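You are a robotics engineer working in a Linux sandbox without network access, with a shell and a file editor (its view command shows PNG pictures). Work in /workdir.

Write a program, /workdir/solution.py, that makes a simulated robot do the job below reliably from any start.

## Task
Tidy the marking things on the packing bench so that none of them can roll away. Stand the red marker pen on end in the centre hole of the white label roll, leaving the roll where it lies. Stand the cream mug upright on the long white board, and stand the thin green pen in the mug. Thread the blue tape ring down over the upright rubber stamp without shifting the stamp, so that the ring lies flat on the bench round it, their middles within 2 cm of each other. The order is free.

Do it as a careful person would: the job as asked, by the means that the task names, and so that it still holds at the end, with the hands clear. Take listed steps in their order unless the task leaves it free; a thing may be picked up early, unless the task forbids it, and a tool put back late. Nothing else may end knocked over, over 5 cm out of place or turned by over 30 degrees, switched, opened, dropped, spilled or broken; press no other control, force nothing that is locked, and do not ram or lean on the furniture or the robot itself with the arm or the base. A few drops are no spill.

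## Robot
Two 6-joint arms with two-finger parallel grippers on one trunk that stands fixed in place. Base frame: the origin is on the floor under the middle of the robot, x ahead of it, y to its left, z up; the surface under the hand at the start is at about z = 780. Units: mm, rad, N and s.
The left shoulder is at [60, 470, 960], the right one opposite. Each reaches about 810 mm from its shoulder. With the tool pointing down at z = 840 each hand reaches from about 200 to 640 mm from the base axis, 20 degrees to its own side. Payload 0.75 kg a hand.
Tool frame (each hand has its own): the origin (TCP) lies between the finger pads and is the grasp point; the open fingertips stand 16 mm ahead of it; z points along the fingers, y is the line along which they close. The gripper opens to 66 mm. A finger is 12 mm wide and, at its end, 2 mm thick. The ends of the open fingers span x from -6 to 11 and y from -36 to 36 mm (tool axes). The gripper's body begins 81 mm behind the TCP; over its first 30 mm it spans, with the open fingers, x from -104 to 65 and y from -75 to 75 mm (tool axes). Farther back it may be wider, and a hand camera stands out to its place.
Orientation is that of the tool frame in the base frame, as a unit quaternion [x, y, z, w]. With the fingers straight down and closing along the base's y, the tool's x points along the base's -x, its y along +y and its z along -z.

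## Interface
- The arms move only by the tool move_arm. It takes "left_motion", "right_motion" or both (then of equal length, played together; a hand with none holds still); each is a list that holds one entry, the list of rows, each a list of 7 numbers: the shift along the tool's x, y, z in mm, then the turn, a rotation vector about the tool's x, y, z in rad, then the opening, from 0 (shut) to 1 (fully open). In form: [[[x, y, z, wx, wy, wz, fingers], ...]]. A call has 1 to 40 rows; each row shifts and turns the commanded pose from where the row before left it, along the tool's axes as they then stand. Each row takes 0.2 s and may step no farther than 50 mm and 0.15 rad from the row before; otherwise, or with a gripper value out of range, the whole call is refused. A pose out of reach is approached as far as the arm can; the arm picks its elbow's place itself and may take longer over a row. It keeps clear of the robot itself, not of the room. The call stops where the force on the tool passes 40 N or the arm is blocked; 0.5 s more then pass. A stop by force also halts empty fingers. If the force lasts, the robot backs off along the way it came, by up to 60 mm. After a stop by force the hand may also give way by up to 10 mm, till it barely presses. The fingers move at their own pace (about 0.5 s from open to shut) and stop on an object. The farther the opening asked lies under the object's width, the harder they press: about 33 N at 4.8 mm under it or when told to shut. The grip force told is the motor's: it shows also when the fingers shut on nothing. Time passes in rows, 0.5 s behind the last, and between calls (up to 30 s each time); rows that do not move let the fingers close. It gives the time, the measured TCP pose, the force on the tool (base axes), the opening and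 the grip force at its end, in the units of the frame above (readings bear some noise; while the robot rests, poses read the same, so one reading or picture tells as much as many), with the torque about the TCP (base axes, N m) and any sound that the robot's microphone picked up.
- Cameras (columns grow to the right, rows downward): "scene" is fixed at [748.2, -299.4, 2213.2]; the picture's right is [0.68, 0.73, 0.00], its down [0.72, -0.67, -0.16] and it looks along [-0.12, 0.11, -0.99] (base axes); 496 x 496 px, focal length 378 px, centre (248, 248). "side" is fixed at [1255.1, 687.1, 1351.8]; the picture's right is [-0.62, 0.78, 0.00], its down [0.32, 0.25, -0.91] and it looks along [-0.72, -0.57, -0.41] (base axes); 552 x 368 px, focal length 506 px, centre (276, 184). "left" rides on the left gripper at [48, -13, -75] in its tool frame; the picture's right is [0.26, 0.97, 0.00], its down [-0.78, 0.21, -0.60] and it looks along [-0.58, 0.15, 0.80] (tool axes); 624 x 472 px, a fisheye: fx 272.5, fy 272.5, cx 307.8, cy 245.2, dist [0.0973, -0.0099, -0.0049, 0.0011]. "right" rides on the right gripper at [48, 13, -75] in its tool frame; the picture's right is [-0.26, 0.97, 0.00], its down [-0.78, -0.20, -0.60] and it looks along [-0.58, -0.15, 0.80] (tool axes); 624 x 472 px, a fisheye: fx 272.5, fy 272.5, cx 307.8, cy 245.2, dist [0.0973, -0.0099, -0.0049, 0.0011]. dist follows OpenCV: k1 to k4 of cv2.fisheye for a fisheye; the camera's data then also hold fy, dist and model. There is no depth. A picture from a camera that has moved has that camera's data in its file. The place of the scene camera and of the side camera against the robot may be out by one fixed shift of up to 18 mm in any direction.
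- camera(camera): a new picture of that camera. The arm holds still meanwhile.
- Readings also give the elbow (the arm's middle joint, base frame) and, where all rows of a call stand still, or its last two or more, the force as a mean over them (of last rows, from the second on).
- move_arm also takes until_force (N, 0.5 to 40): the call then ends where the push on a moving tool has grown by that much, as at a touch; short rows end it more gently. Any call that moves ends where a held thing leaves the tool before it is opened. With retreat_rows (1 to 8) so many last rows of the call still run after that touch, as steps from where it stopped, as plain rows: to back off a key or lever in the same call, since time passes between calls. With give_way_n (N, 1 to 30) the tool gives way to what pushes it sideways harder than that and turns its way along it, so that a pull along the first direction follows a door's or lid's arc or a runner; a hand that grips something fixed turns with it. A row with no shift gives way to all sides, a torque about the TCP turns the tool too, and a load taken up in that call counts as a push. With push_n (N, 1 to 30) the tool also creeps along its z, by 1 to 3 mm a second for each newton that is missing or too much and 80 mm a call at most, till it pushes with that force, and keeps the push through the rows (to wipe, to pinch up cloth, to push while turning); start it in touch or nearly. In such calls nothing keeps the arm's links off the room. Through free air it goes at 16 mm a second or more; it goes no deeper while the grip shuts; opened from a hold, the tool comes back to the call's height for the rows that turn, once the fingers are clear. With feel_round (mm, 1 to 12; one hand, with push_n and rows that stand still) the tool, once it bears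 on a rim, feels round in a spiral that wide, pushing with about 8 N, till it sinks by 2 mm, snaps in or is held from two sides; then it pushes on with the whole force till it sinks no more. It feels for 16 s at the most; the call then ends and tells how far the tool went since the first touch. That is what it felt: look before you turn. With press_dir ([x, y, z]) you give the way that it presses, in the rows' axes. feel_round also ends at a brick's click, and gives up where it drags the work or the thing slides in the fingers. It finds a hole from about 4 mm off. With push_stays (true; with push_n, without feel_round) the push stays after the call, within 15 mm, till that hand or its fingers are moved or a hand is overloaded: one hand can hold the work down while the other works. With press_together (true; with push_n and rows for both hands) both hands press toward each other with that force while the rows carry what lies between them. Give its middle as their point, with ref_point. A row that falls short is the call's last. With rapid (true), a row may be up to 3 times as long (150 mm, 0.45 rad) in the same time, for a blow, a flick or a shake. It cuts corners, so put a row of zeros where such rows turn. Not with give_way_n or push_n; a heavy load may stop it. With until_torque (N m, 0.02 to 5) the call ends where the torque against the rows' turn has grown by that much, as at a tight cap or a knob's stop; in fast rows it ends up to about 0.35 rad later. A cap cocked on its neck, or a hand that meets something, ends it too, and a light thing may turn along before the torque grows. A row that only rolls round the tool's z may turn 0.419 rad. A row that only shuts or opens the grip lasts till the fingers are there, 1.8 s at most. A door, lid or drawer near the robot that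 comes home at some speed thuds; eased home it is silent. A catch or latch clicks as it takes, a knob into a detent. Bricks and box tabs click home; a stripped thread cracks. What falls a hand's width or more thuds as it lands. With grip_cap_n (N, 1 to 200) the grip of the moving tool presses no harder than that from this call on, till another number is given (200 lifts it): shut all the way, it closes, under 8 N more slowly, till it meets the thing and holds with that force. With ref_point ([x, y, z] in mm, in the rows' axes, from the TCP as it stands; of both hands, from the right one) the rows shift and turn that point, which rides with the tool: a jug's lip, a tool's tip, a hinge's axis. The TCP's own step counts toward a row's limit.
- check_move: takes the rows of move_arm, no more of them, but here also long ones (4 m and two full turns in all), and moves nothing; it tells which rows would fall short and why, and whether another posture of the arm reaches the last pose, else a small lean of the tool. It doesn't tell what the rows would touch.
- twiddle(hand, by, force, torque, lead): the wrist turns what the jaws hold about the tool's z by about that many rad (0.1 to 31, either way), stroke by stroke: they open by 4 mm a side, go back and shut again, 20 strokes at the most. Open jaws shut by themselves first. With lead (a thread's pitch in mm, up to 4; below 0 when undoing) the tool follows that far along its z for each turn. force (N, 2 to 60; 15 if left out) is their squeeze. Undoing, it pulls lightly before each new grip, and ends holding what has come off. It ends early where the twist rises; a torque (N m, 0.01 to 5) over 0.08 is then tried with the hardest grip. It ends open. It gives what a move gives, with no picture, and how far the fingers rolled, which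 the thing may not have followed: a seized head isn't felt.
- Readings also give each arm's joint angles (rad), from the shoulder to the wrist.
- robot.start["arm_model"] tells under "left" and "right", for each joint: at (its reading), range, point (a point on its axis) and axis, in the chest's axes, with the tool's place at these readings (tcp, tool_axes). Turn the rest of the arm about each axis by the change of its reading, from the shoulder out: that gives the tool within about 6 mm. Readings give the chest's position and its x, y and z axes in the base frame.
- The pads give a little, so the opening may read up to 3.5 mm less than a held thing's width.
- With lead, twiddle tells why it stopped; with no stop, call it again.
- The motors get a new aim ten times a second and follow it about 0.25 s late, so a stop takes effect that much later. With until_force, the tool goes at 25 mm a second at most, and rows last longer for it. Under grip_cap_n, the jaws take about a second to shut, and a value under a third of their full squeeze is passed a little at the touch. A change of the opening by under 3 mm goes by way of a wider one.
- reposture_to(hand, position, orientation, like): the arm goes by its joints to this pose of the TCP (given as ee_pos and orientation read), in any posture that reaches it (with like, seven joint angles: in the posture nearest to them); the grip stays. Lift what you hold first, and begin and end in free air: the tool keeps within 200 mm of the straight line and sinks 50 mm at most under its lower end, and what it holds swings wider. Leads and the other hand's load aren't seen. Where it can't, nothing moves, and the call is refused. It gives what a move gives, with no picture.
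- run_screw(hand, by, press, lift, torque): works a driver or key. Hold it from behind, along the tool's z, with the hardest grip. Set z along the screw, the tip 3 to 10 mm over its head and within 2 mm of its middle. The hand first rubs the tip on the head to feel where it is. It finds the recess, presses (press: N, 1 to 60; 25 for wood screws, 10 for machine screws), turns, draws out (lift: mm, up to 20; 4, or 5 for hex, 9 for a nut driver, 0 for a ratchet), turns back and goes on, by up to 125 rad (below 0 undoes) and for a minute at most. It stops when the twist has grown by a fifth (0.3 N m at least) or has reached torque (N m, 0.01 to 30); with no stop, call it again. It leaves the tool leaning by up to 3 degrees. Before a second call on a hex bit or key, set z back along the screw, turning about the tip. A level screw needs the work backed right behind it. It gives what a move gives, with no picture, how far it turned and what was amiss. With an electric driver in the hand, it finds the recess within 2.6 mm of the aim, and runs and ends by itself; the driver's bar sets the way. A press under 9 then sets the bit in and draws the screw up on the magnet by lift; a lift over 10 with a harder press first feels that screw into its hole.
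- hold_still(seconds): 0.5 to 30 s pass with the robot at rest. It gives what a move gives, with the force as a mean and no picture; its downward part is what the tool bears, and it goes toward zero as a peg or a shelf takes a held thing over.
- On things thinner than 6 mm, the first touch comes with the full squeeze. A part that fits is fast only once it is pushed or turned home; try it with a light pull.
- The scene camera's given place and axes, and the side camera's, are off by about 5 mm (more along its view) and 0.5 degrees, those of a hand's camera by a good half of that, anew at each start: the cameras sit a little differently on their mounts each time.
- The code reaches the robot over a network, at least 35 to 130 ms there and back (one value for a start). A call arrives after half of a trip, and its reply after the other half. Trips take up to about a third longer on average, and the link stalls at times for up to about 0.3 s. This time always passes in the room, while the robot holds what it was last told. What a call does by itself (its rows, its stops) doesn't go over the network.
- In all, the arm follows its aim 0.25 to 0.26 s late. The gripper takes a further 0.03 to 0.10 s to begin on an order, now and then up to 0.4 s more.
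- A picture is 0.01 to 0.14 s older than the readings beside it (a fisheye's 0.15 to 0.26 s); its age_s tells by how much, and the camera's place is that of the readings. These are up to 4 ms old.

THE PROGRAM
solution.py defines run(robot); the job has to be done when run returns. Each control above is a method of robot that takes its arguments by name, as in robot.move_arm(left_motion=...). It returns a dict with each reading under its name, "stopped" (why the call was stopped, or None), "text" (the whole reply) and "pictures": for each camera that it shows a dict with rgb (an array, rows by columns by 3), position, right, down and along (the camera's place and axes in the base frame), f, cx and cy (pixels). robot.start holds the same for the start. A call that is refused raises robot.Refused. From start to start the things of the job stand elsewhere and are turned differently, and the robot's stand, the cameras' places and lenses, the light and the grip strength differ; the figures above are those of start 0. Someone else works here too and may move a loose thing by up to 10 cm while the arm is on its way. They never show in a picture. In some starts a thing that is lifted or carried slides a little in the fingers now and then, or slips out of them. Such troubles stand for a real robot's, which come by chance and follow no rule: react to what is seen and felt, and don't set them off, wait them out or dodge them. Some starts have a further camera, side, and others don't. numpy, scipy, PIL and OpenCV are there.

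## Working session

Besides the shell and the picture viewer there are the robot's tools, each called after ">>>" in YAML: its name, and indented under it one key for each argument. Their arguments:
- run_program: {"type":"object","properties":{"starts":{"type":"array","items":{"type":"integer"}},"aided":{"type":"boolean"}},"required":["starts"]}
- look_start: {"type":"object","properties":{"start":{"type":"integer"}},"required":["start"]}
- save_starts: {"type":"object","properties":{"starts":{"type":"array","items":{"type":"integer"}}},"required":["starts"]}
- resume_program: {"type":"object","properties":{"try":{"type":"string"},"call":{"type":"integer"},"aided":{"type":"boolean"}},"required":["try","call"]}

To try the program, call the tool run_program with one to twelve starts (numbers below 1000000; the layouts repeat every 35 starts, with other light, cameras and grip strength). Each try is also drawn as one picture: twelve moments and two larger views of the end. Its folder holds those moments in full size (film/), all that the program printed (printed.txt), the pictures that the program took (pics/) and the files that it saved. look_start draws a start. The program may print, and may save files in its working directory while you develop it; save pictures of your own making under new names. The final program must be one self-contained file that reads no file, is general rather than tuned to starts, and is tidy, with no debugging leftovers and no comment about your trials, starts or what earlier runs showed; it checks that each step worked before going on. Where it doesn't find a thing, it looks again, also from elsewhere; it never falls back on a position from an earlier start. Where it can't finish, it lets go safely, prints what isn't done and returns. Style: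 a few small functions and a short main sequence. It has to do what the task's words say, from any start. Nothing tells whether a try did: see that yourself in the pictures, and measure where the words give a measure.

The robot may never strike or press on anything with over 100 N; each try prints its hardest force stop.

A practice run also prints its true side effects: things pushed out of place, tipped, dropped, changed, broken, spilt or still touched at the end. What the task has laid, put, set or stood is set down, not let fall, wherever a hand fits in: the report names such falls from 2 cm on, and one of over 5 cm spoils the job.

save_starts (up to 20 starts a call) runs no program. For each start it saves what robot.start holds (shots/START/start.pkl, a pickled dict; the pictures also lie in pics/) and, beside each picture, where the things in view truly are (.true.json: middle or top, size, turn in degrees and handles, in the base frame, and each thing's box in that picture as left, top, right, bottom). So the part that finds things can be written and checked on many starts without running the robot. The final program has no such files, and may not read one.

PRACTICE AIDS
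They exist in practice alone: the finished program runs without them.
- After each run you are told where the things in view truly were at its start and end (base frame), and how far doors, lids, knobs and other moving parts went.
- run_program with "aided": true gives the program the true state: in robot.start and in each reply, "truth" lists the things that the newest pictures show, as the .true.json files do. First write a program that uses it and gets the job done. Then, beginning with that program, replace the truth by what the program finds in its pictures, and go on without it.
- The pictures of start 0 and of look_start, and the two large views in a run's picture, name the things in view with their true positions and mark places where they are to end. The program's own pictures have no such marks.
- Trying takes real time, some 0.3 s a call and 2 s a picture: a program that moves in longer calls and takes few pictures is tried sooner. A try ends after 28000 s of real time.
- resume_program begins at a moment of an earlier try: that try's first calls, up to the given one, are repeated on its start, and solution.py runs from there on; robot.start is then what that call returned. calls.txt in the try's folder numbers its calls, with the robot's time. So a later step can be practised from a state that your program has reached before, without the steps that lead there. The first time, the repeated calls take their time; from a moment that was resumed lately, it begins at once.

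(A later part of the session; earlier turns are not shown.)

```bash
cd /workdir && cat dev/lib.py dev/t_start.py dev/mont.py dev/summ.py solution.py
```

```text
import os;os.environ["OPENBLAS_NUM_THREADS"]="1"
import glob,pickle,json,sys,os,time
src=''.join(open(f).read() for f in sorted(glob.glob('/workdir/src/[a-z]_*.py')))
open('/tmp/libsrc.py','w').write(src)
exec(compile(src,'/tmp/libsrc.py','exec'))
np.set_printoptions(precision=2,suppress=True,linewidth=220)
from mont import mont
TN={'tape':'masking tape','roll':'large label roll','stamp':'rubber stamp','marker':'marker pen','mug':'mug','board':'stop board','pen':'pen'}
class FakeArm:
    def __init__(s,h,st):
        m=st['arm_model'][h];s.shoulder=np.array(m['point'][1])+[0,0,960];s.play=np.zeros(6)
        s.mount=inv(frame(np.array(m['tcp'])+[0,0,960],Rotation.from_matrix(np.array(m['tool_axes']).T).as_matrix()))@View(h,st['pictures'][h]).read_pose;s.q=None
    def see(s,v,w=66):
        s.pose=v.read_pose@inv(s.mount);q=inverse(s.shoulder,s.pose)
        if s.q is not None: s.play=np.clip(s.play+(q-s.q)/.01,-1,1)
        s.q=q
def truthxy(t):
    p=np.array(t['centre'][:2]);a=np.radians(t['yaw'])
    if t['name']=='mug': p=p-18.5*np.array([np.cos(a),np.sin(a)])
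    return p,t['yaw']
def err(M,n,T):
    if n not in M.anchors: return f'{n}:MISSING'
    if TN[n] not in T: return f'{n}:?'
    P=M.pose(n)@inv(SHAPES[n].rest);p,y=truthxy(T[TN[n]]);k=360/SHAPES[n].symmetry
    dy=(np.degrees(np.arctan2(P[1,0],P[0,0]))-y+k/2)%k-k/2
    d=P[:2,3]-p
    return f'{n}:{d[0]:.0f},{d[1]:.0f}'+(f',{dy:.0f}d' if k>10 else '')
def draw(M,v,s=1):
    im=cv2.resize(v.picture['rgb'][...,::-1].copy(),None,fx=s,fy=s,interpolation=cv2.INTER_CUBIC)
    for c in cv2.findContours(cv2.resize((v.free>.5).astype('u1'),None,fx=s,fy=s),cv2.RETR_LIST,cv2.CHAIN_APPROX_NONE)[0]: cv2.polylines(im,[c],True,(0,140,255))
    for n in M.anchors:
        T=inv(M.camera(v))@M.pose(n);rows,_=M.outline(v,n)(T)
        for p in (v.project(apply(T,rows[:,:3]))+.5)*s-.5: cv2.circle(im,(int(p[0]*16),int(p[1]*16)),12,(255,0,255),-1,cv2.LINE_AA,4)
    return im
cv2.setNumThreads(1)
from lib import *
from summ import truth
ims=[]
for s in map(int,sys.argv[1:]):
    st=pickle.load(open(f'/workdir/shots/{s}/start.pkl','rb'));T=truth(s)
    arms={h:FakeArm(h,st) for h in('left','right')};M=Map(arms);t=time.time()
    for c in('scene','left','right'):
        v=View(c,st['pictures'][c])
        if c in arms:
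            arms[c].see(v);M.calibrate_mount(v,66);v.hide_fingers(inv(M.camera(v))@M.tool(c),66)
        got=[n for n in SHAPES if M.find(v,n)]
        print(s,c,' '.join(('' if n in got else '~')+err(M,n,T) for n in SHAPES),M.state[M.index[c][:3]],round(time.time()-t,1))
        ims.append(draw(M,v))
mont(ims[:9],'/workdir/view/a.png',3)
import sys,cv2,numpy as np
def mont(files,out,cols=4,scale=1.0,labels=None):
    ims=[cv2.imread(f) if isinstance(f,str) else f for f in files]
    h=max(i.shape[0] for i in ims);w=max(i.shape[1] for i in ims)
    rows=(len(ims)+cols-1)//cols
    M=np.zeros((rows*h,cols*w,3),np.uint8)
    for k,i in enumerate(ims):
        r,c=divmod(k,cols);M[r*h:r*h+i.shape[0],c*w:c*w+i.shape[1]]=i
        lab=labels[k] if labels else (files[k][-28:] if isinstance(files[k],str) else str(k))
        cv2.putText(M,str(lab),(c*w+4,r*h+16),0,0.55,(0,255,255),1,cv2.LINE_AA)
    if scale!=1: M=cv2.resize(M,None,fx=scale,fy=scale,interpolation=cv2.INTER_AREA if scale<1 else cv2.INTER_CUBIC)
    cv2.imwrite(out,M)
if __name__=='__main__':
    mont(sys.argv[4:],sys.argv[1],int(sys.argv[2]),float(sys.argv[3]))
import json,glob,pickle,sys,os
import numpy as np
def truth(s):
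    T={}
    for f in glob.glob(f'/workdir/shots/{s}/pics/*.true.json'):
        for t in json.load(open(f))['things']: T[t['name']]=t
    return T
if __name__=='__main__':
  S=sorted(int(x) for x in os.listdir('/workdir/shots'))
  names=set()
  for s in S: names|=set(truth(s))
  for n in sorted(names):
    print(n)
    for s in S:
        t=truth(s).get(n)
        if t: print('  ',s,t.get('centre',t.get('top')),t.get('size'),t.get('yaw'),t.get('tilt'),t.get('handles',''))
  for s in S:
    d=pickle.load(open(f'/workdir/shots/{s}/start.pkl','rb'))
    print(s,d['left_ee_pos'],d['right_ee_pos'],d['chest position'],[(c,p['rgb'].shape[:2],round(p['f']),p.get('model','')) for c,p in d['pictures'].items()],d['pictures']['scene']['position'])
import numpy as np, pickle, time
from scipy.spatial.transform import Rotation as Rot
DOWN=np.diag([-1.,1,-1])
UPPER,FORE,HAND,BEND=305.85,300.0,199.8,0.1958
LO=np.array([-3.054,-1.815,0.035,-3.054,-1.833,-3.054]);HI=np.array([3.054,1.222,3.107,3.054,2.199,3.054])
SH={'left':np.array([60,470,960.]),'right':np.array([60,-470,960.])}
SG={'left':np.array([-1,1,1,-1,1,-1.]),'right':np.ones(6)}
def Rz(a): c,s=np.cos(a),np.sin(a);return np.array([[c,-s,0],[s,c,0],[0,0,1]])
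def Ry(a): c,s=np.cos(a),np.sin(a);return np.array([[c,0,s],[0,1,0],[-s,0,c]])
def ori(yaw,tilt=0,roll=0):
    return Rot.from_euler('z',yaw,degrees=True).as_matrix()@DOWN@Rot.from_euler('YX',[tilt,roll],degrees=True).as_matrix()
def fk(h,q,full=False):
    A=Rz(q[0]);e=SH[h]+A@Ry(q[1]+BEND)[:,2]*UPPER
    B=A@Ry(q[1]+q[2]);w=e+B[:,2]*FORE
    C=B@Rz(q[3]);R=C@Ry(q[4])@Rz(q[5]);p=w+R[:,2]*HAND
    if full:
        ax=[A[:,2],A[:,1],A[:,1],B[:,2],C[:,1],R[:,2]];pt=[SH[h],SH[h],e,w,w,w]
        J=np.array([np.r_[np.cross(a,p-o),a] for a,o in zip(ax,pt)]).T
        return p,R,J
    return p,R
def ik(h,p,R,flip=1):
    w=p-R[:,2]*HAND-SH[h];d=np.linalg.norm(w)
    if d>UPPER+FORE: return None
    q1=np.arctan2(w[1],w[0]);a=np.arctan2(np.hypot(w[0],w[1]),w[2])
    u=a-np.arccos((UPPER**2+d*d-FORE**2)/(2*UPPER*d));f=a+np.arccos((FORE**2+d*d-UPPER**2)/(2*FORE*d))
    M=(Rz(q1)@Ry(f)).T@R
    return np.array([q1,u-BEND,f-u+BEND,np.arctan2(flip*M[1,2],flip*M[0,2]),flip*np.arccos(np.clip(M[2,2],-1,1)),np.arctan2(flip*M[2,1],-flip*M[2,0])])
def joints(r,h): return np.delete(np.array(r[h+'_joint angles']),2)*SG[h]
LOG=[];MOV=[]
def run(robot):
  try: run2(robot)
  finally: pickle.dump((LOG,MOV),open('log.pkl','wb'))
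def run2(robot):
    st=robot.start
    cmd={h:np.delete(np.array(st['arm_model'][h]['at']),2)*SG[h] for h in('left','right')}
    last={}
    def goq(h,q,g=1,n=None):
        q0=cmd[h]
        assert np.all(q>LO)and np.all(q<HI),q
        for n in range(n or 1,41):
            P=[fk(h,q0+(q-q0)*i/n) for i in range(n+1)]
            rows=np.array([np.r_[a[1].T@(b[0]-a[0]),Rot.from_matrix(a[1].T@b[1]).as_rotvec(),g] for a,b in zip(P,P[1:])])
            if np.linalg.norm(rows[:,:3],axis=1).max()<40 and np.linalg.norm(rows[:,3:6],axis=1).max()<.14: break
        r=robot.move_arm(**{h+'_motion':[rows.tolist()]})
        cmd[h]=q;last['r']=r
        MOV.append((h,q0,q,dict(r)))
        if r['stopped']: print(r['text'])
        return r
    def go(h,p,R,g=1):
        q=ik(h,np.array(p,float),R)
        if q is None or not(np.all(q>LO+.05)and np.all(q<HI-.05)): print('skip',p);return None
        return goq(h,q,g)
    def snap(h,tag):
        r=robot.camera(camera=h); LOG.append((h,tag,dict(r),dict(last['r'])))
        return r
    h='left'
    go('right',[330,-330,1000],ori(0));snap('right','a')
    for p,R in [([400,200,1000],ori(0)),([400,120,1000],ori(0)),([400,200,1000],ori(0)),([400,200,940],ori(0)),([420,100,940],ori(-45)),([400,100,940],ori(-90)),([380,100,940],ori(-140)),([400,100,940],ori(45)),([400,100,940],ori(0,30)),([400,100,940],ori(0,-20)),([400,100,940],ori(-90,30)),([380,100,940],ori(-140,50)),([380,50,940],ori(40,50)),([380,50,880],ori(0,0)),([300,150,900],ori(-60)),([260,150,860],ori(-60)),([300,150,950],ori(-60)),([480,400,950],ori(0)),([490,380,920],ori(0,20)),([560,200,950],ori(-30)),([330,400,1000],ori(0))]:
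        if go(h,p,R):snap(h,'b')
    for g in(.6,.3,.15,0):
        r=goq(h,cmd[h],g=g);snap(h,'g');print(r['left_grip_width'])
    goq(h,cmd[h],g=1)
    h='right'
    for p,R in [([440,-200,1000],ori(0)),([440,-120,1000],ori(0)),([440,-200,1000],ori(0)),([440,-200,930],ori(0)),([440,-150,930],ori(45)),([440,-150,930],ori(90)),([400,-150,930],ori(140)),([440,-200,930],ori(-45)),([440,-200,930],ori(0,30)),([440,-187,900],ori(0,0)),([420,-187,900],ori(0,-30)),([440,-250,900],ori(0,0)),([440,-253,850],ori(0,0)),([400,-240,920],ori(0,0)),([320,-84,910],ori(-20)),([313,-84,840],ori(-54)),([313,-84,940],ori(-54)),([330,-330,1000],ori(0))]:
        if go(h,p,R):snap(h,'b')
    for g in(.6,.3,.15,0):
        r=goq(h,cmd[h],g=g);snap(h,'g');print(r['right_grip_width'])
    snap('scene','s');snap('side','s')
    for s in(1,-1,1):
        for i in range(7): goq(h,cmd[h]+s*.008*np.array([1,1,-1,1,1,1]))
    rng=np.random.default_rng(0)
    for i in range(15): goq(h,cmd[h]+rng.normal(size=6)*.03)
    for i in range(3): goq(h,cmd[h],n=3)
```

View /workdir/start0/pics/000_scene.png

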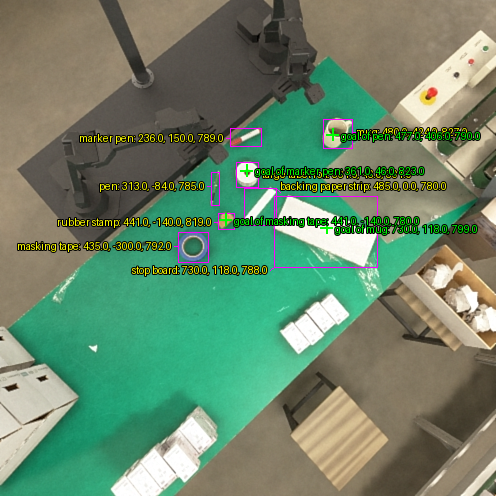

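View /workdir/start0/pics/000_side.png

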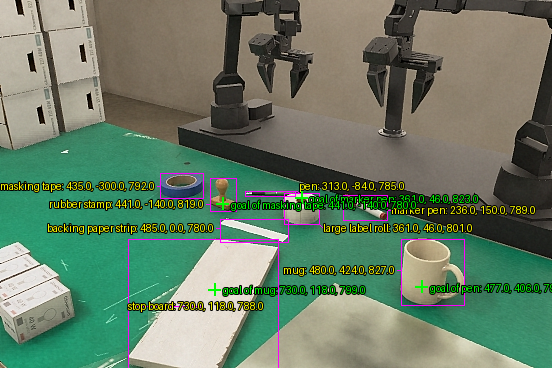

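View /workdir/start0/pics/000_left.png

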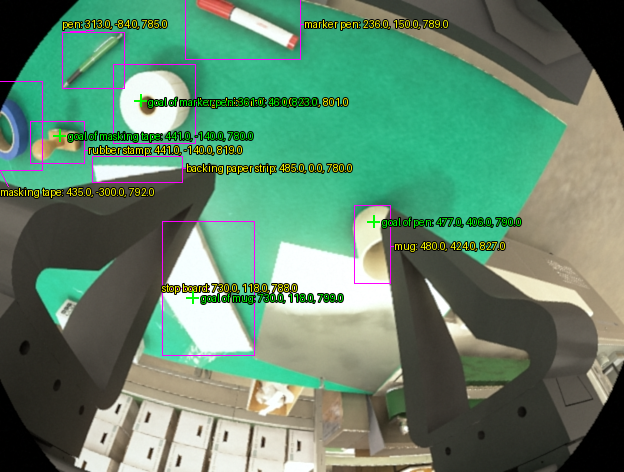

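```bash
cd /workdir/dev && timeout 100 python3 summ.py; ls ../runs/003_start0/pics | head -5; ls ../shots/0 ../shots/0/pics; cat ../shots/0/pics/*scene.true.json | head -c 2500
```

```text
backing paper strip
   0 [485.0, 0.0, 780.0] None None None 
   1 [485.0, 150.0, 780.0] None None None 
   2 [485.0, 0.0, 780.0] None None None 
   3 [535.0, 50.0, 780.0] None None None 
   5 [485.0, 50.0, 780.0] None None None 
   6 [485.0, 50.0, 780.0] None None None 
   7 [535.0, 100.0, 780.0] None None None 
   8 [485.0, 50.0, 780.0] None None None 
   9 [485.0, 50.0, 780.0] None None None 
   10 [485.0, 50.0, 780.0] None None None 
   11 [485.0, -50.0, 780.0] None None None 
   12 [535.0, 0.0, 780.0] None None None 
   13 [485.0, 50.0, 780.0] None None None 
   14 [485.0, 50.0, 780.0] None None None 
   15 [535.0, 50.0, 780.0] None None None 
   16 [485.0, 50.0, 780.0] None None None 
   17 [485.0, 50.0, 780.0] None None None 
   18 [485.0, 0.0, 780.0] None None None 
   19 [535.0, 100.0, 780.0] None None None 
large label roll
   0 [361.0, 46.0, 801.0] [86.0, 86.0, 42.0] -70.0 0 
   1 [410.0, 200.0, 801.0] [86.0, 86.0, 42.0] -90.0 0 
   2 [410.0, 50.0, 801.0] [86.0, 86.0, 42.0] -90.0 0 
   3 [442.0, 84.0, 801.0] [86.0, 86.0, 42.0] 5.0 0 
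   4 [319.0, 168.0, 801.0] [86.0, 86.0, 42.0] -84.0 0 
   5 [366.0, 84.0, 801.0] [86.0, 86.0, 42.0] -74.0 0 
   6 [410.0, 100.0, 801.0] [86.0, 86.0, 42.0] -90.0 0 
   7 [457.0, 123.0, 801.0] [86.0, 86.0, 42.0] -180.0 0 
   8 [394.0, 68.0, 801.0] [86.0, 86.0, 42.0] 89.0 0 
   9 [410.0, 100.0, 801.0] [86.0, 86.0, 42.0] -90.0 0 
   10 [403.0, 70.0, 801.0] [86.0, 86.0, 42.0] -92.0 0 
   11 [365.0, -7.0, 801.0] [86.0, 86.0, 42.0] 36.0 0 
   12 [443.0, 42.0, 801.0] [86.0, 86.0, 42.0] 105.0 0 
   13 [410.0, 63.0, 801.0] [86.0, 86.0, 42.0] 94.0 0 
   14 [409.0, 59.0, 801.0] [86.0, 86.0, 42.0] 95.0 0 
   15 [429.0, 89.0, 801.0] [86.0, 86.0, 42.0] 1.0 0 
   16 [397.0, 49.0, 801.0] [86.0, 86.0, 42.0] 90.0 0 
   17 [409.0, 44.0, 801.0] [86.0, 86.0, 42.0] 1.0 0 
   18 [388.0, 43.0, 801.0] [86.0, 86.0, 42.0] 68.0 0 
   19 [460.0, 150.0, 801.0] [86.0, 86.0, 42.0] -90.0 0 
marker pen
   0 [236.0, 150.0, 789.0] [135.0, 20.0, 18.0] -104.0 0 
   1 [402.0, 356.0, 789.0] [135.0, 20.0, 18.0] 124.0 0 
   2 [327.0, 142.0, 789.0] [135.0, 20.0, 18.0] 166.0 0 
   3 [334.0, 136.0, 789.0] [135.0, 20.0, 18.0] -110.0 0 
   4 [288.0, 378.0, 789.0] [135.0, 20.0, 18.0] -151.0 0 
   5 [253.0, 153.0, 789.0] [135.0, 20.0, 18.0] 110.0 0 
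   6 [350.0, 209.0, 789.0] [135.0, 20.0, 18.0] 42.0 0 
   7 [384.0, 307.0, 789.0] [135.0, 20.0, 18.0] 178.0 0 
   8 [235.0, 248.0, 789.0] [135.0, 20.0, 18.0] 91.0 0 
   9 [339.0, 114.0, 789.0] [135.0, 20.0, 18.0] -87.0 0 
   10 [295.0, 184.0, 789.0] [135.0, 20.0, 18.0] -141.0 0 
   11 [263.0, 143.0, 789.0] [135.0, 20.0, 18.0] 38.0 0 
   12 [282.0, 205.0, 789.0] [135.0, 20.0, 18.0] -73.0 0 
   13 [282.0, 239.0, 789.0] [135.0, 20.0, 18.0] -45.0 0 
   14 [300.0, 304.0, 789.0] [135.0, 20.0, 18.0] 62.0 0 
   15 [391.0, 293.0, 789.0] [135.0, 20.0, 18.0] 179.0 0 
   16 [268.0, 275.0, 789.0] [135.0, 20.0, 18.0] -115.0 0 
   17 [245.0, 282.0, 789.0] [135.0, 20.0, 18.0] 130.0 0 
   18 [261.0, 267.0, 789.0] [135.0, 20.0, 18.0] -132.0 0 
   19 [363.0, 156.0, 789.0] [135.0, 20.0, 18.0] 71.0 0 
masking tape
   0 [435.0, -300.0, 792.0] [112.0, 112.0, 25.0] -25.0 0 
   1 [298.0, -229.0, 792.0] [112.0, 112.0, 25.0] -165.0 0 
   2 [256.0, -171.0, 792.0] [112.0, 112.0, 25.0] -146.0 0 
   3 [302.0, -150.0, 792.0] [112.0, 112.0, 25.0] 95.0 0 
   4 [252.0, -217.0, 792.0] [112.0, 112.0, 25.0] -22.0 0 
   5 [371.0, -296.0, 792.0] [112.0, 112.0, 25.0] -25.0 0 
   6 [286.0, -245.0, 792.0] [112.0, 112.0, 25.0] -78.0 0 
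   7 [362.0, -267.0, 792.0] [112.0, 112.0, 25.0] 99.0 0 
   8 [314.0, -158.0, 792.0] [112.0, 112.0, 25.0] -7.0 0 
   9 [304.0, -269.0, 792.0] [112.0, 112.0, 25.0] 167.0 0 
   10 [450.0, -197.0, 792.0] [112.0, 112.0, 25.0] 94.0 0 
   11 [394.0, -397.0, 792.0] [112.0, 112.0, 25.0] -74.0 0 
   12 [398.0, -379.0, 792.0] [112.0, 112.0, 25.0] -107.0 0 
   13 [344.0, -207.0, 792.0] [112.0, 112.0, 25.0] 34.0 0 
   14 [266.0, -299.0, 792.0] [112.0, 112.0, 25.0] -28.0 0 
   15 [504.0, -226.0, 792.0] [112.0, 112.0, 25.0] 164.0 0 
   16 [334.0, -173.0, 792.0] [112.0, 112.0, 25.0] 180.0 0 
   17 [295.0, -271.0, 792.0] [112.0, 112.0, 25.0] -111.0 0 
   18 [358.0, -320.0, 792.0] [112.0, 112.0, 25.0] -159.0 0 
   19 [354.0, -251.0, 792.0] [112.0, 112.0, 25.0] -86.0 0 
mug
   0 [480.0, 424.0, 827.0] [116.0, 78.0, 95.0] 81.0 0 [[488.0, 477.0, 835.0]]
   1 [368.0, 479.0, 827.0] [116.0, 78.0, 95.0] 9.0 0 [[421.0, 487.0, 835.0]]
   2 [281.0, 295.0, 827.0] [116.0, 78.0, 95.0] 121.0 0 [[253.0, 341.0, 835.0]]
   3 [368.0, 343.0, 827.0] [116.0, 78.0, 95.0] -108.0 0 [[352.0, 292.0, 835.0]]
   4 [455.0, 453.0, 827.0] [116.0, 78.0, 95.0] 107.0 0 [[438.0, 504.0, 835.0]]
   5 [329.0, 400.0, 827.0] [116.0, 78.0, 95.0] -153.0 0 [[281.0, 376.0, 835.0]]
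   6 [476.0, 348.0, 827.0] [116.0, 78.0, 95.0] -90.0 0 [[476.0, 294.0, 835.0]]
   7 [531.0, 475.0, 827.0] [116.0, 78.0, 95.0] 164.0 0 [[479.0, 490.0, 835.0]]
   8 [438.0, 326.0, 827.0] [116.0, 78.0, 95.0] -12.0 0 [[490.0, 315.0, 835.0]]
   9 [275.0, 420.0, 827.0] [116.0, 78.0, 95.0] 167.0 0 [[222.0, 432.0, 835.0]]
   10 [421.0, 394.0, 827.0] [116.0, 78.0, 95.0] -150.0 0 [[374.0, 367.0, 835.0]]
   11 [338.0, 317.0, 827.0] [116.0, 78.0, 95.0] 136.0 0 [[300.0, 354.0, 835.0]]
   12 [406.0, 376.0, 827.0] [116.0, 78.0, 95.0] 75.0 0 [[419.0, 428.0, 835.0]]
   13 [422.0, 438.0, 827.0] [116.0, 78.0, 95.0] -3.0 0 [[476.0, 436.0, 835.0]]
   14 [468.0, 381.0, 827.0] [116.0, 78.0, 95.0] -153.0 0 [[421.0, 356.0, 835.0]]
   15 [521.0, 460.0, 827.0] [116.0, 78.0, 95.0] 101.0 0 [[510.0, 512.0, 835.0]]
   16 [450.0, 226.0, 827.0] [116.0, 78.0, 95.0] 162.0 0 [[399.0, 243.0, 835.0]]
   17 [413.0, 417.0, 827.0] [116.0, 78.0, 95.0] -24.0 0 [[462.0, 394.0, 835.0]]
   18 [488.0, 429.0, 827.0] [116.0, 78.0, 95.0] 14.0 0 [[541.0, 442.0, 835.0]]
   19 [391.0, 484.0, 827.0] [116.0, 78.0, 95.0] -69.0 0 [[410.0, 434.0, 835.0]]
packing bench top
   0 [550.0, -440.0, 780.0] [960.0, 580.0] -90.0 None 
   1 [550.0, -290.0, 780.0] [960.0, 580.0] -90.0 None 
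   2 [550.0, -440.0, 780.0] [960.0, 580.0] -90.0 None 
   3 [600.0, -390.0, 780.0] [960.0, 580.0] -90.0 None 
   4 [550.0, -290.0, 780.0] [960.0, 580.0] -90.0 None 
   5 [550.0, -390.0, 780.0] [960.0, 580.0] -90.0 None 
   6 [550.0, -390.0, 780.0] [960.0, 580.0] -90.0 None 
   7 [600.0, -340.0, 780.0] [960.0, 580.0] -90.0 None 
   8 [550.0, -390.0, 780.0] [960.0, 580.0] -90.0 None 
   9 [550.0, -390.0, 780.0] [960.0, 580.0] -90.0 None 
   10 [550.0, -390.0, 780.0] [960.0, 580.0] -90.0 None 
   11 [550.0, -490.0, 780.0] [960.0, 580.0] -90.0 None 
   12 [600.0, -440.0, 780.0] [960.0, 580.0] -90.0 None 
   13 [550.0, -390.0, 780.0] [960.0, 580.0] -90.0 None 
   14 [550.0, -390.0, 780.0] [960.0, 580.0] -90.0 None 
   15 [600.0, -390.0, 780.0] [960.0, 580.0] -90.0 None 
   16 [550.0, -390.0, 780.0] [960.0, 580.0] -90.0 None 
   17 [550.0, -390.0, 780.0] [960.0, 580.0] -90.0 None 
   18 [550.0, -440.0, 780.0] [960.0, 580.0] -90.0 None 
   19 [600.0, -340.0, 780.0] [960.0, 580.0] -90.0 None 
paper scrap
   1 [469.0, -668.0, 780.0] [24.0, 34.0, 0.0] -90.0 0 
   4 [469.0, -668.0, 780.0] [24.0, 34.0, 0.0] -90.0 0 
pen
   0 [313.0, -84.0, 785.0] [142.0, 12.0, 10.0] -54.0 0 
   1 [323.0, 134.0, 785.0] [142.0, 12.0, 10.0] 77.0 0 
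   2 [279.0, 21.0, 785.0] [142.0, 12.0, 10.0] -161.0 0 
   3 [417.0, -36.0, 785.0] [142.0, 12.0, 10.0] 10.0 0 
   4 [263.0, -4.0, 785.0] [142.0, 12.0, 10.0] -58.0 0 
   5 [295.0, -26.0, 785.0] [142.0, 12.0, 10.0] -3.0 0 
   6 [325.0, 25.0, 785.0] [142.0, 12.0, 10.0] -83.0 0 
   7 [337.0, 59.0, 785.0] [142.0, 12.0, 10.0] -46.0 0 
   8 [270.0, 76.0, 785.0] [142.0, 12.0, 10.0] 148.0 0 
   9 [255.0, -4.0, 785.0] [142.0, 12.0, 10.0] 87.0 0 
   10 [274.0, 26.0, 785.0] [142.0, 12.0, 10.0] -61.0 0 
   11 [269.0, -205.0, 785.0] [142.0, 12.0, 10.0] 142.0 0 
   12 [310.0, -82.0, 785.0] [142.0, 12.0, 10.0] 1.0 0 
   13 [303.0, 49.0, 785.0] [142.0, 12.0, 10.0] -97.0 0 
   14 [297.0, -48.0, 785.0] [142.0, 12.0, 10.0] 71.0 0 
   15 [314.0, -55.0, 785.0] [142.0, 12.0, 10.0] -40.0 0 
   16 [296.0, 6.0, 785.0] [142.0, 12.0, 10.0] 84.0 0 
   17 [280.0, 46.0, 785.0] [142.0, 12.0, 10.0] 154.0 0 
   18 [258.0, -52.0, 785.0] [142.0, 12.0, 10.0] 45.0 0 
   19 [301.0, 17.0, 785.0] [142.0, 12.0, 10.0] -170.0 0 
rubber stamp
   0 [441.0, -140.0, 819.0] [62.0, 32.0, 78.0] -90.0 0 [[441.0, -140.0, 841.0]]
   2 [429.0, -149.0, 819.0] [62.0, 32.0, 78.0] -90.0 0 [[429.0, -149.0, 841.0]]
   3 [493.0, -172.0, 819.0] [62.0, 32.0, 78.0] -90.0 0 [[493.0, -172.0, 841.0]]
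   5 [542.0, -123.0, 819.0] [62.0, 32.0, 78.0] -90.0 0 [[542.0, -123.0, 841.0]]
   6 [269.0, -61.0, 819.0] [62.0, 32.0, 78.0] -90.0 0 [[269.0, -61.0, 841.0]]
   7 [356.0, -54.0, 819.0] [62.0, 32.0, 78.0] -90.0 0 [[356.0, -54.0, 841.0]]
   8 [427.0, -49.0, 819.0] [62.0, 32.0, 78.0] -90.0 0 [[427.0, -49.0, 841.0]]
   9 [414.0, -161.0, 819.0] [62.0, 32.0, 78.0] -90.0 0 [[414.0, -161.0, 841.0]]
   10 [400.0, -59.0, 819.0] [62.0, 32.0, 78.0] -90.0 0 [[400.0, -59.0, 841.0]]
   11 [504.0, -234.0, 819.0] [62.0, 32.0, 78.0] -90.0 0 [[504.0, -234.0, 841.0]]
   12 [460.0, -92.0, 819.0] [62.0, 32.0, 78.0] -90.0 0 [[460.0, -92.0, 841.0]]
   13 [377.0, -84.0, 819.0] [62.0, 32.0, 78.0] -90.0 0 [[377.0, -84.0, 841.0]]
   14 [407.0, -131.0, 819.0] [62.0, 32.0, 78.0] -90.0 0 [[407.0, -131.0, 841.0]]
   15 [485.0, -107.0, 819.0] [62.0, 32.0, 78.0] -90.0 0 [[485.0, -107.0, 841.0]]
   16 [358.0, -61.0, 819.0] [62.0, 32.0, 78.0] -90.0 0 [[358.0, -61.0, 841.0]]
   17 [452.0, -187.0, 819.0] [62.0, 32.0, 78.0] -90.0 0 [[452.0, -187.0, 841.0]]
   18 [364.0, -99.0, 819.0] [62.0, 32.0, 78.0] -90.0 0 [[364.0, -99.0, 841.0]]
   19 [386.0, -131.0, 819.0] [62.0, 32.0, 78.0] -90.0 0 [[386.0, -131.0, 841.0]]
stop board
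   0 [730.0, 118.0, 788.0] [142.0, 372.0, 16.0] -66.0 0 
   1 [799.0, 294.0, 788.0] [142.0, 372.0, 16.0] 98.0 0 
   2 [714.0, 101.0, 789.0] [142.0, 372.0, 16.0] 157.0 0 
   3 [721.0, 248.0, 789.0] [142.0, 372.0, 16.0] 94.0 1 
   4 [790.0, 286.0, 788.0] [142.0, 372.0, 16.0] -98.0 0 
   5 [743.0, 168.0, 789.0] [142.0, 372.0, 16.0] -167.0 0 
   6 [770.0, 193.0, 789.0] [142.0, 372.0, 16.0] -69.0 0 
   7 [773.0, 209.0, 789.0] [142.0, 372.0, 16.0] 11.0 0 
   8 [737.0, 160.0, 789.0] [142.0, 372.0, 16.0] -171.0 0 
   9 [732.0, 127.0, 789.0] [142.0, 372.0, 16.0] 150.0 0 
   10 [701.0, 106.0, 788.0] [142.0, 372.0, 16.0] -161.0 0 
   11 [701.0, 49.0, 789.0] [142.0, 372.0, 16.0] -161.0 0 
   12 [719.0, 196.0, 789.0] [142.0, 372.0, 16.0] -90.0 1 
   13 [765.0, 217.0, 788.0] [142.0, 372.0, 16.0] 83.0 0 
   14 [645.0, 138.0, 789.0] [142.0, 372.0, 16.0] 177.0 0 
   15 [757.0, 177.0, 789.0] [142.0, 372.0, 16.0] -128.0 0 
   16 [737.0, 110.0, 788.0] [142.0, 372.0, 16.0] 91.0 0 
   17 [729.0, 132.0, 789.0] [142.0, 372.0, 16.0] -14.0 0 
   18 [723.0, 82.0, 789.0] [142.0, 372.0, 16.0] 9.0 0 
   19 [724.0, 139.0, 788.0] [142.0, 372.0, 16.0] 147.0 0 
0 [333.0, 254.1, 1089.0] [278.2, -81.0, 1061.0] [-0.1, -0.0, 960.0] [('scene', (496, 496), 378, ''), ('right', (472, 624), 272, 'fisheye'), ('left', (472, 624), 272, 'fisheye'), ('side', (368, 552), 506, '')] [ 748.2 -299.4 2213.2]
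1 [327.4, 427.2, 1086.3] [396.1, -471.0, 1036.7] [0.1, -0.0, 960.1] [('scene', (496, 496), 345, ''), ('right', (472, 624), 272, 'fisheye'), ('left', (472, 624), 272, 'fisheye'), ('side', (368, 552), 506, '')] [ 765.   -26.8 2137.6]
2 [356.4, 218.8, 1061.3] [278.8, -81.8, 1094.5] [0.1, 0.0, 960.0] [('scene', (496, 496), 330, ''), ('right', (472, 624), 272, 'fisheye'), ('left', (472, 624), 272, 'fisheye'), ('side', (368, 552), 427, '')] [ 751.9 -618.  2114.9]
3 [272.4, 227.0, 1144.5] [288.4, -28.7, 1058.7] [0.1, 0.0, 960.0] [('scene', (496, 496), 330, ''), ('right', (472, 624), 272, 'fisheye'), ('left', (472, 624), 272, 'fisheye'), ('side', (368, 552), 433, '')] [ 689.2 -369.6 2177.7]
4 [284.2, 341.2, 1140.3] [395.7, -469.5, 1036.3] [-0.0, 0.0, 960.0] [('scene', (496, 496), 371, ''), ('right', (472, 624), 272, 'fisheye'), ('left', (472, 624), 272, 'fisheye'), ('side', (368, 552), 506, '')] [ 283.  -300.1 2136.4]
5 [354.8, 221.8, 1061.0] [283.7, -58.6, 1060.1] [-0.1, 0.2, 960.1] [('scene', (496, 496), 428, ''), ('right', (472, 624), 272, 'fisheye'), ('left', (472, 624), 272, 'fisheye'), ('side', (368, 552), 506, '')] [ 872.4 -302.1 2145.9]
6 [311.9, 279.1, 1142.6] [286.2, -48.4, 1059.9] [-0.1, -0.0, 959.9] [('scene', (496, 496), 336, ''), ('right', (472, 624), 272, 'fisheye'), ('left', (472, 624), 272, 'fisheye'), ('side', (368, 552), 476, '')] [ 679.7 -573.9 2111.7]
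7 [280.1, 217.6, 1145.5] [286.7, -41.9, 1059.8] [0.1, 0.1, 959.9] [('scene', (496, 496), 467, ''), ('right', (472, 624), 272, 'fisheye'), ('left', (472, 624), 272, 'fisheye'), ('side', (368, 552), 506, '')] [ 341.8  122.1 2188.1]
8 [343.3, 240.3, 1102.8] [290.2, -1.3, 1059.6] [0.0, 0.1, 960.0] [('scene', (496, 496), 342, ''), ('right', (472, 624), 272, 'fisheye'), ('left', (472, 624), 272, 'fisheye'), ('side', (368, 552), 506, '')] [ 763.1 -498.4 2127. ]
9 [297.5, 193.5, 1092.6] [289.0, -19.7, 1060.3] [-0.0, 0.1, 959.9] [('scene', (496, 496), 361, ''), ('right', (472, 624), 272, 'fisheye'), ('left', (472, 624), 272, 'fisheye'), ('side', (368, 552), 442, '')] [ 857.3 -126.8 2151.6]
10 [339.8, 244.5, 1061.2] [286.1, -48.9, 1060.3] [0.0, -0.0, 960.0] [('scene', (496, 496), 408, ''), ('right', (472, 624), 272, 'fisheye'), ('left', (472, 624), 272, 'fisheye'), ('side', (368, 552), 506, '')] [ 645.9   46.6 2179.6]
11 [324.7, 141.5, 1060.5] [316.7, -158.7, 1061.5] [-0.0, 0.0, 960.0] [('scene', (496, 496), 375, ''), ('right', (472, 624), 272, 'fisheye'), ('left', (472, 624), 272, 'fisheye'), ('side', (368, 552), 506, '')] [ 889.  -262.9 2154. ]
12 [341.5, 243.1, 1093.9] [279.2, -77.3, 1060.3] [0.1, -0.1, 960.2] [('scene', (496, 496), 336, ''), ('right', (472, 624), 272, 'fisheye'), ('left', (472, 624), 272, 'fisheye'), ('side', (368, 552), 478, '')] [ 669.  -471.4 2211.9]
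13 [343.9, 331.2, 1127.3] [287.6, -40.7, 1085.0] [-0.1, -0.0, 960.2] [('scene', (496, 496), 448, ''), ('right', (472, 624), 272, 'fisheye'), ('left', (472, 624), 272, 'fisheye'), ('side', (368, 552), 506, '')] [ 476.4  289.5 2105.7]
14 [356.6, 219.4, 1061.3] [288.6, -29.3, 1059.8] [-0.1, 0.2, 959.9] [('scene', (496, 496), 333, ''), ('right', (472, 624), 272, 'fisheye'), ('left', (472, 624), 272, 'fisheye'), ('side', (368, 552), 506, '')] [ 457.  -318.1 2211.2]
15 [320.2, 270.3, 1137.6] [289.6, -16.5, 1059.4] [-0.2, 0.0, 960.0] [('scene', (496, 496), 392, ''), ('right', (472, 624), 272, 'fisheye'), ('left', (472, 624), 272, 'fisheye'), ('side', (368, 552), 300, '')] [ 959.1 -208.7 2155.7]
16 [275.3, 223.7, 1141.0] [287.2, -42.2, 1059.3] [0.1, -0.0, 959.9] [('scene', (496, 496), 381, ''), ('right', (472, 624), 272, 'fisheye'), ('left', (472, 624), 272, 'fisheye'), ('side', (368, 552), 425, '')] [ 534.6 -468.2 2141.5]
17 [297.8, 192.1, 1137.8] [285.9, -48.4, 1059.8] [-0.0, -0.0, 960.1] [('scene', (496, 496), 340, ''), ('right', (472, 624), 272, 'fisheye'), ('left', (472, 624), 272, 'fisheye'), ('side', (368, 552), 506, '')] [ 507.6 -449.4 2214.3]
18 [354.7, 295.0, 1083.9] [289.1, -23.1, 1059.3] [-0.1, -0.1, 960.0] [('scene', (496, 496), 336, ''), ('right', (472, 624), 272, 'fisheye'), ('left', (472, 624), 272, 'fisheye'), ('side', (368, 552), 506, '')] [ 700.4 -447.9 2211.4]
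19 [407.2, 410.7, 1090.4] [285.2, -53.2, 1060.5] [0.0, -0.0, 960.1] [('scene', (496, 496), 385, ''), ('right', (472, 624), 272, 'fisheye'), ('left', (472, 624), 272, 'fisheye'), ('side', (368, 552), 423, '')] [ 879.3 -318.3 2164.7]
000_left.json
000_left.png
000_right.json
000_right.png
000_scene.json
../shots/0:
pics
start.pkl

../shots/0/pics:
000_left.json
000_left.png
000_left.true.json
000_right.json
000_right.png
000_right.true.json
000_scene.json
000_scene.png
000_scene.true.json
000_side.json
000_side.png
000_side.true.json
{"time_s": 0.0, "things": [{"name": "marker pen", "centre": [236.0, 150.0, 789.0], "size": [135.0, 20.0, 18.0], "yaw": -104.0, "tilt": 0, "foot_top_z": [780.0, 798.0], "box": [230, 128, 261, 146]}, {"name": "large label roll", "centre": [361.0, 46.0, 801.0], "size": [86.0, 86.0, 42.0], "yaw": -70.0, "tilt": 0, "foot_top_z": [780.0, 822.0], "box": [236, 162, 258, 187]}, {"name": "mug", "centre": [480.0, 424.0, 827.0], "size": [116.0, 78.0, 95.0], "yaw": 81.0, "tilt": 0, "foot_top_z": [780.0, 875.0], "handles": [[488.0, 477.0, 835.0]], "box": [323, 119, 352, 148]}, {"name": "stop board", "centre": [730.0, 118.0, 788.0], "size": [142.0, 372.0, 16.0], "yaw": -66.0, "tilt": 0, "foot_top_z": [780.0, 796.0], "box": [274, 196, 377, 267]}, {"name": "pen", "centre": [313.0, -84.0, 785.0], "size": [142.0, 12.0, 10.0], "yaw": -54.0, "tilt": 0, "foot_top_z": [780.0, 790.0], "box": [211, 172, 219, 205]}, {"name": "masking tape", "centre": [435.0, -300.0, 792.0], "size": [112.0, 112.0, 25.0], "yaw": -25.0, "tilt": 0, "foot_top_z": [780.0, 805.0], "box": [178, 232, 208, 262]}, {"name": "packing bench top", "top": [550.0, -440.0, 780.0], "size": [960.0, 580.0], "yaw": -90.0}, {"name": "rubber stamp", "centre": [441.0, -140.0, 819.0], "size": [62.0, 32.0, 78.0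], "yaw": -90.0, "tilt": 0, "foot_top_z": [780.0, 858.0], "handles": [[441.0, -140.0, 841.0]], "box": [218, 213, 234, 229]}, {"name": "backing paper strip", "centre": [485.0, 0.0, 780.0], "corners": [[513.0, -82.0, 781.0], [487.0, 86.0, 780.0], [457.0, 82.0, 780.0], [484.0, -86.0, 781.0]], "top_z": 781.0, "own_corners": [[457.0, 82.0, 780.0], [484.0, -86.0, 781.0], [513.0, -82.0, 781.0], [487.0, 86.0, 780.0]], "lies_open": 1.0, "box": [244, 188, 276, 225]}]}
```

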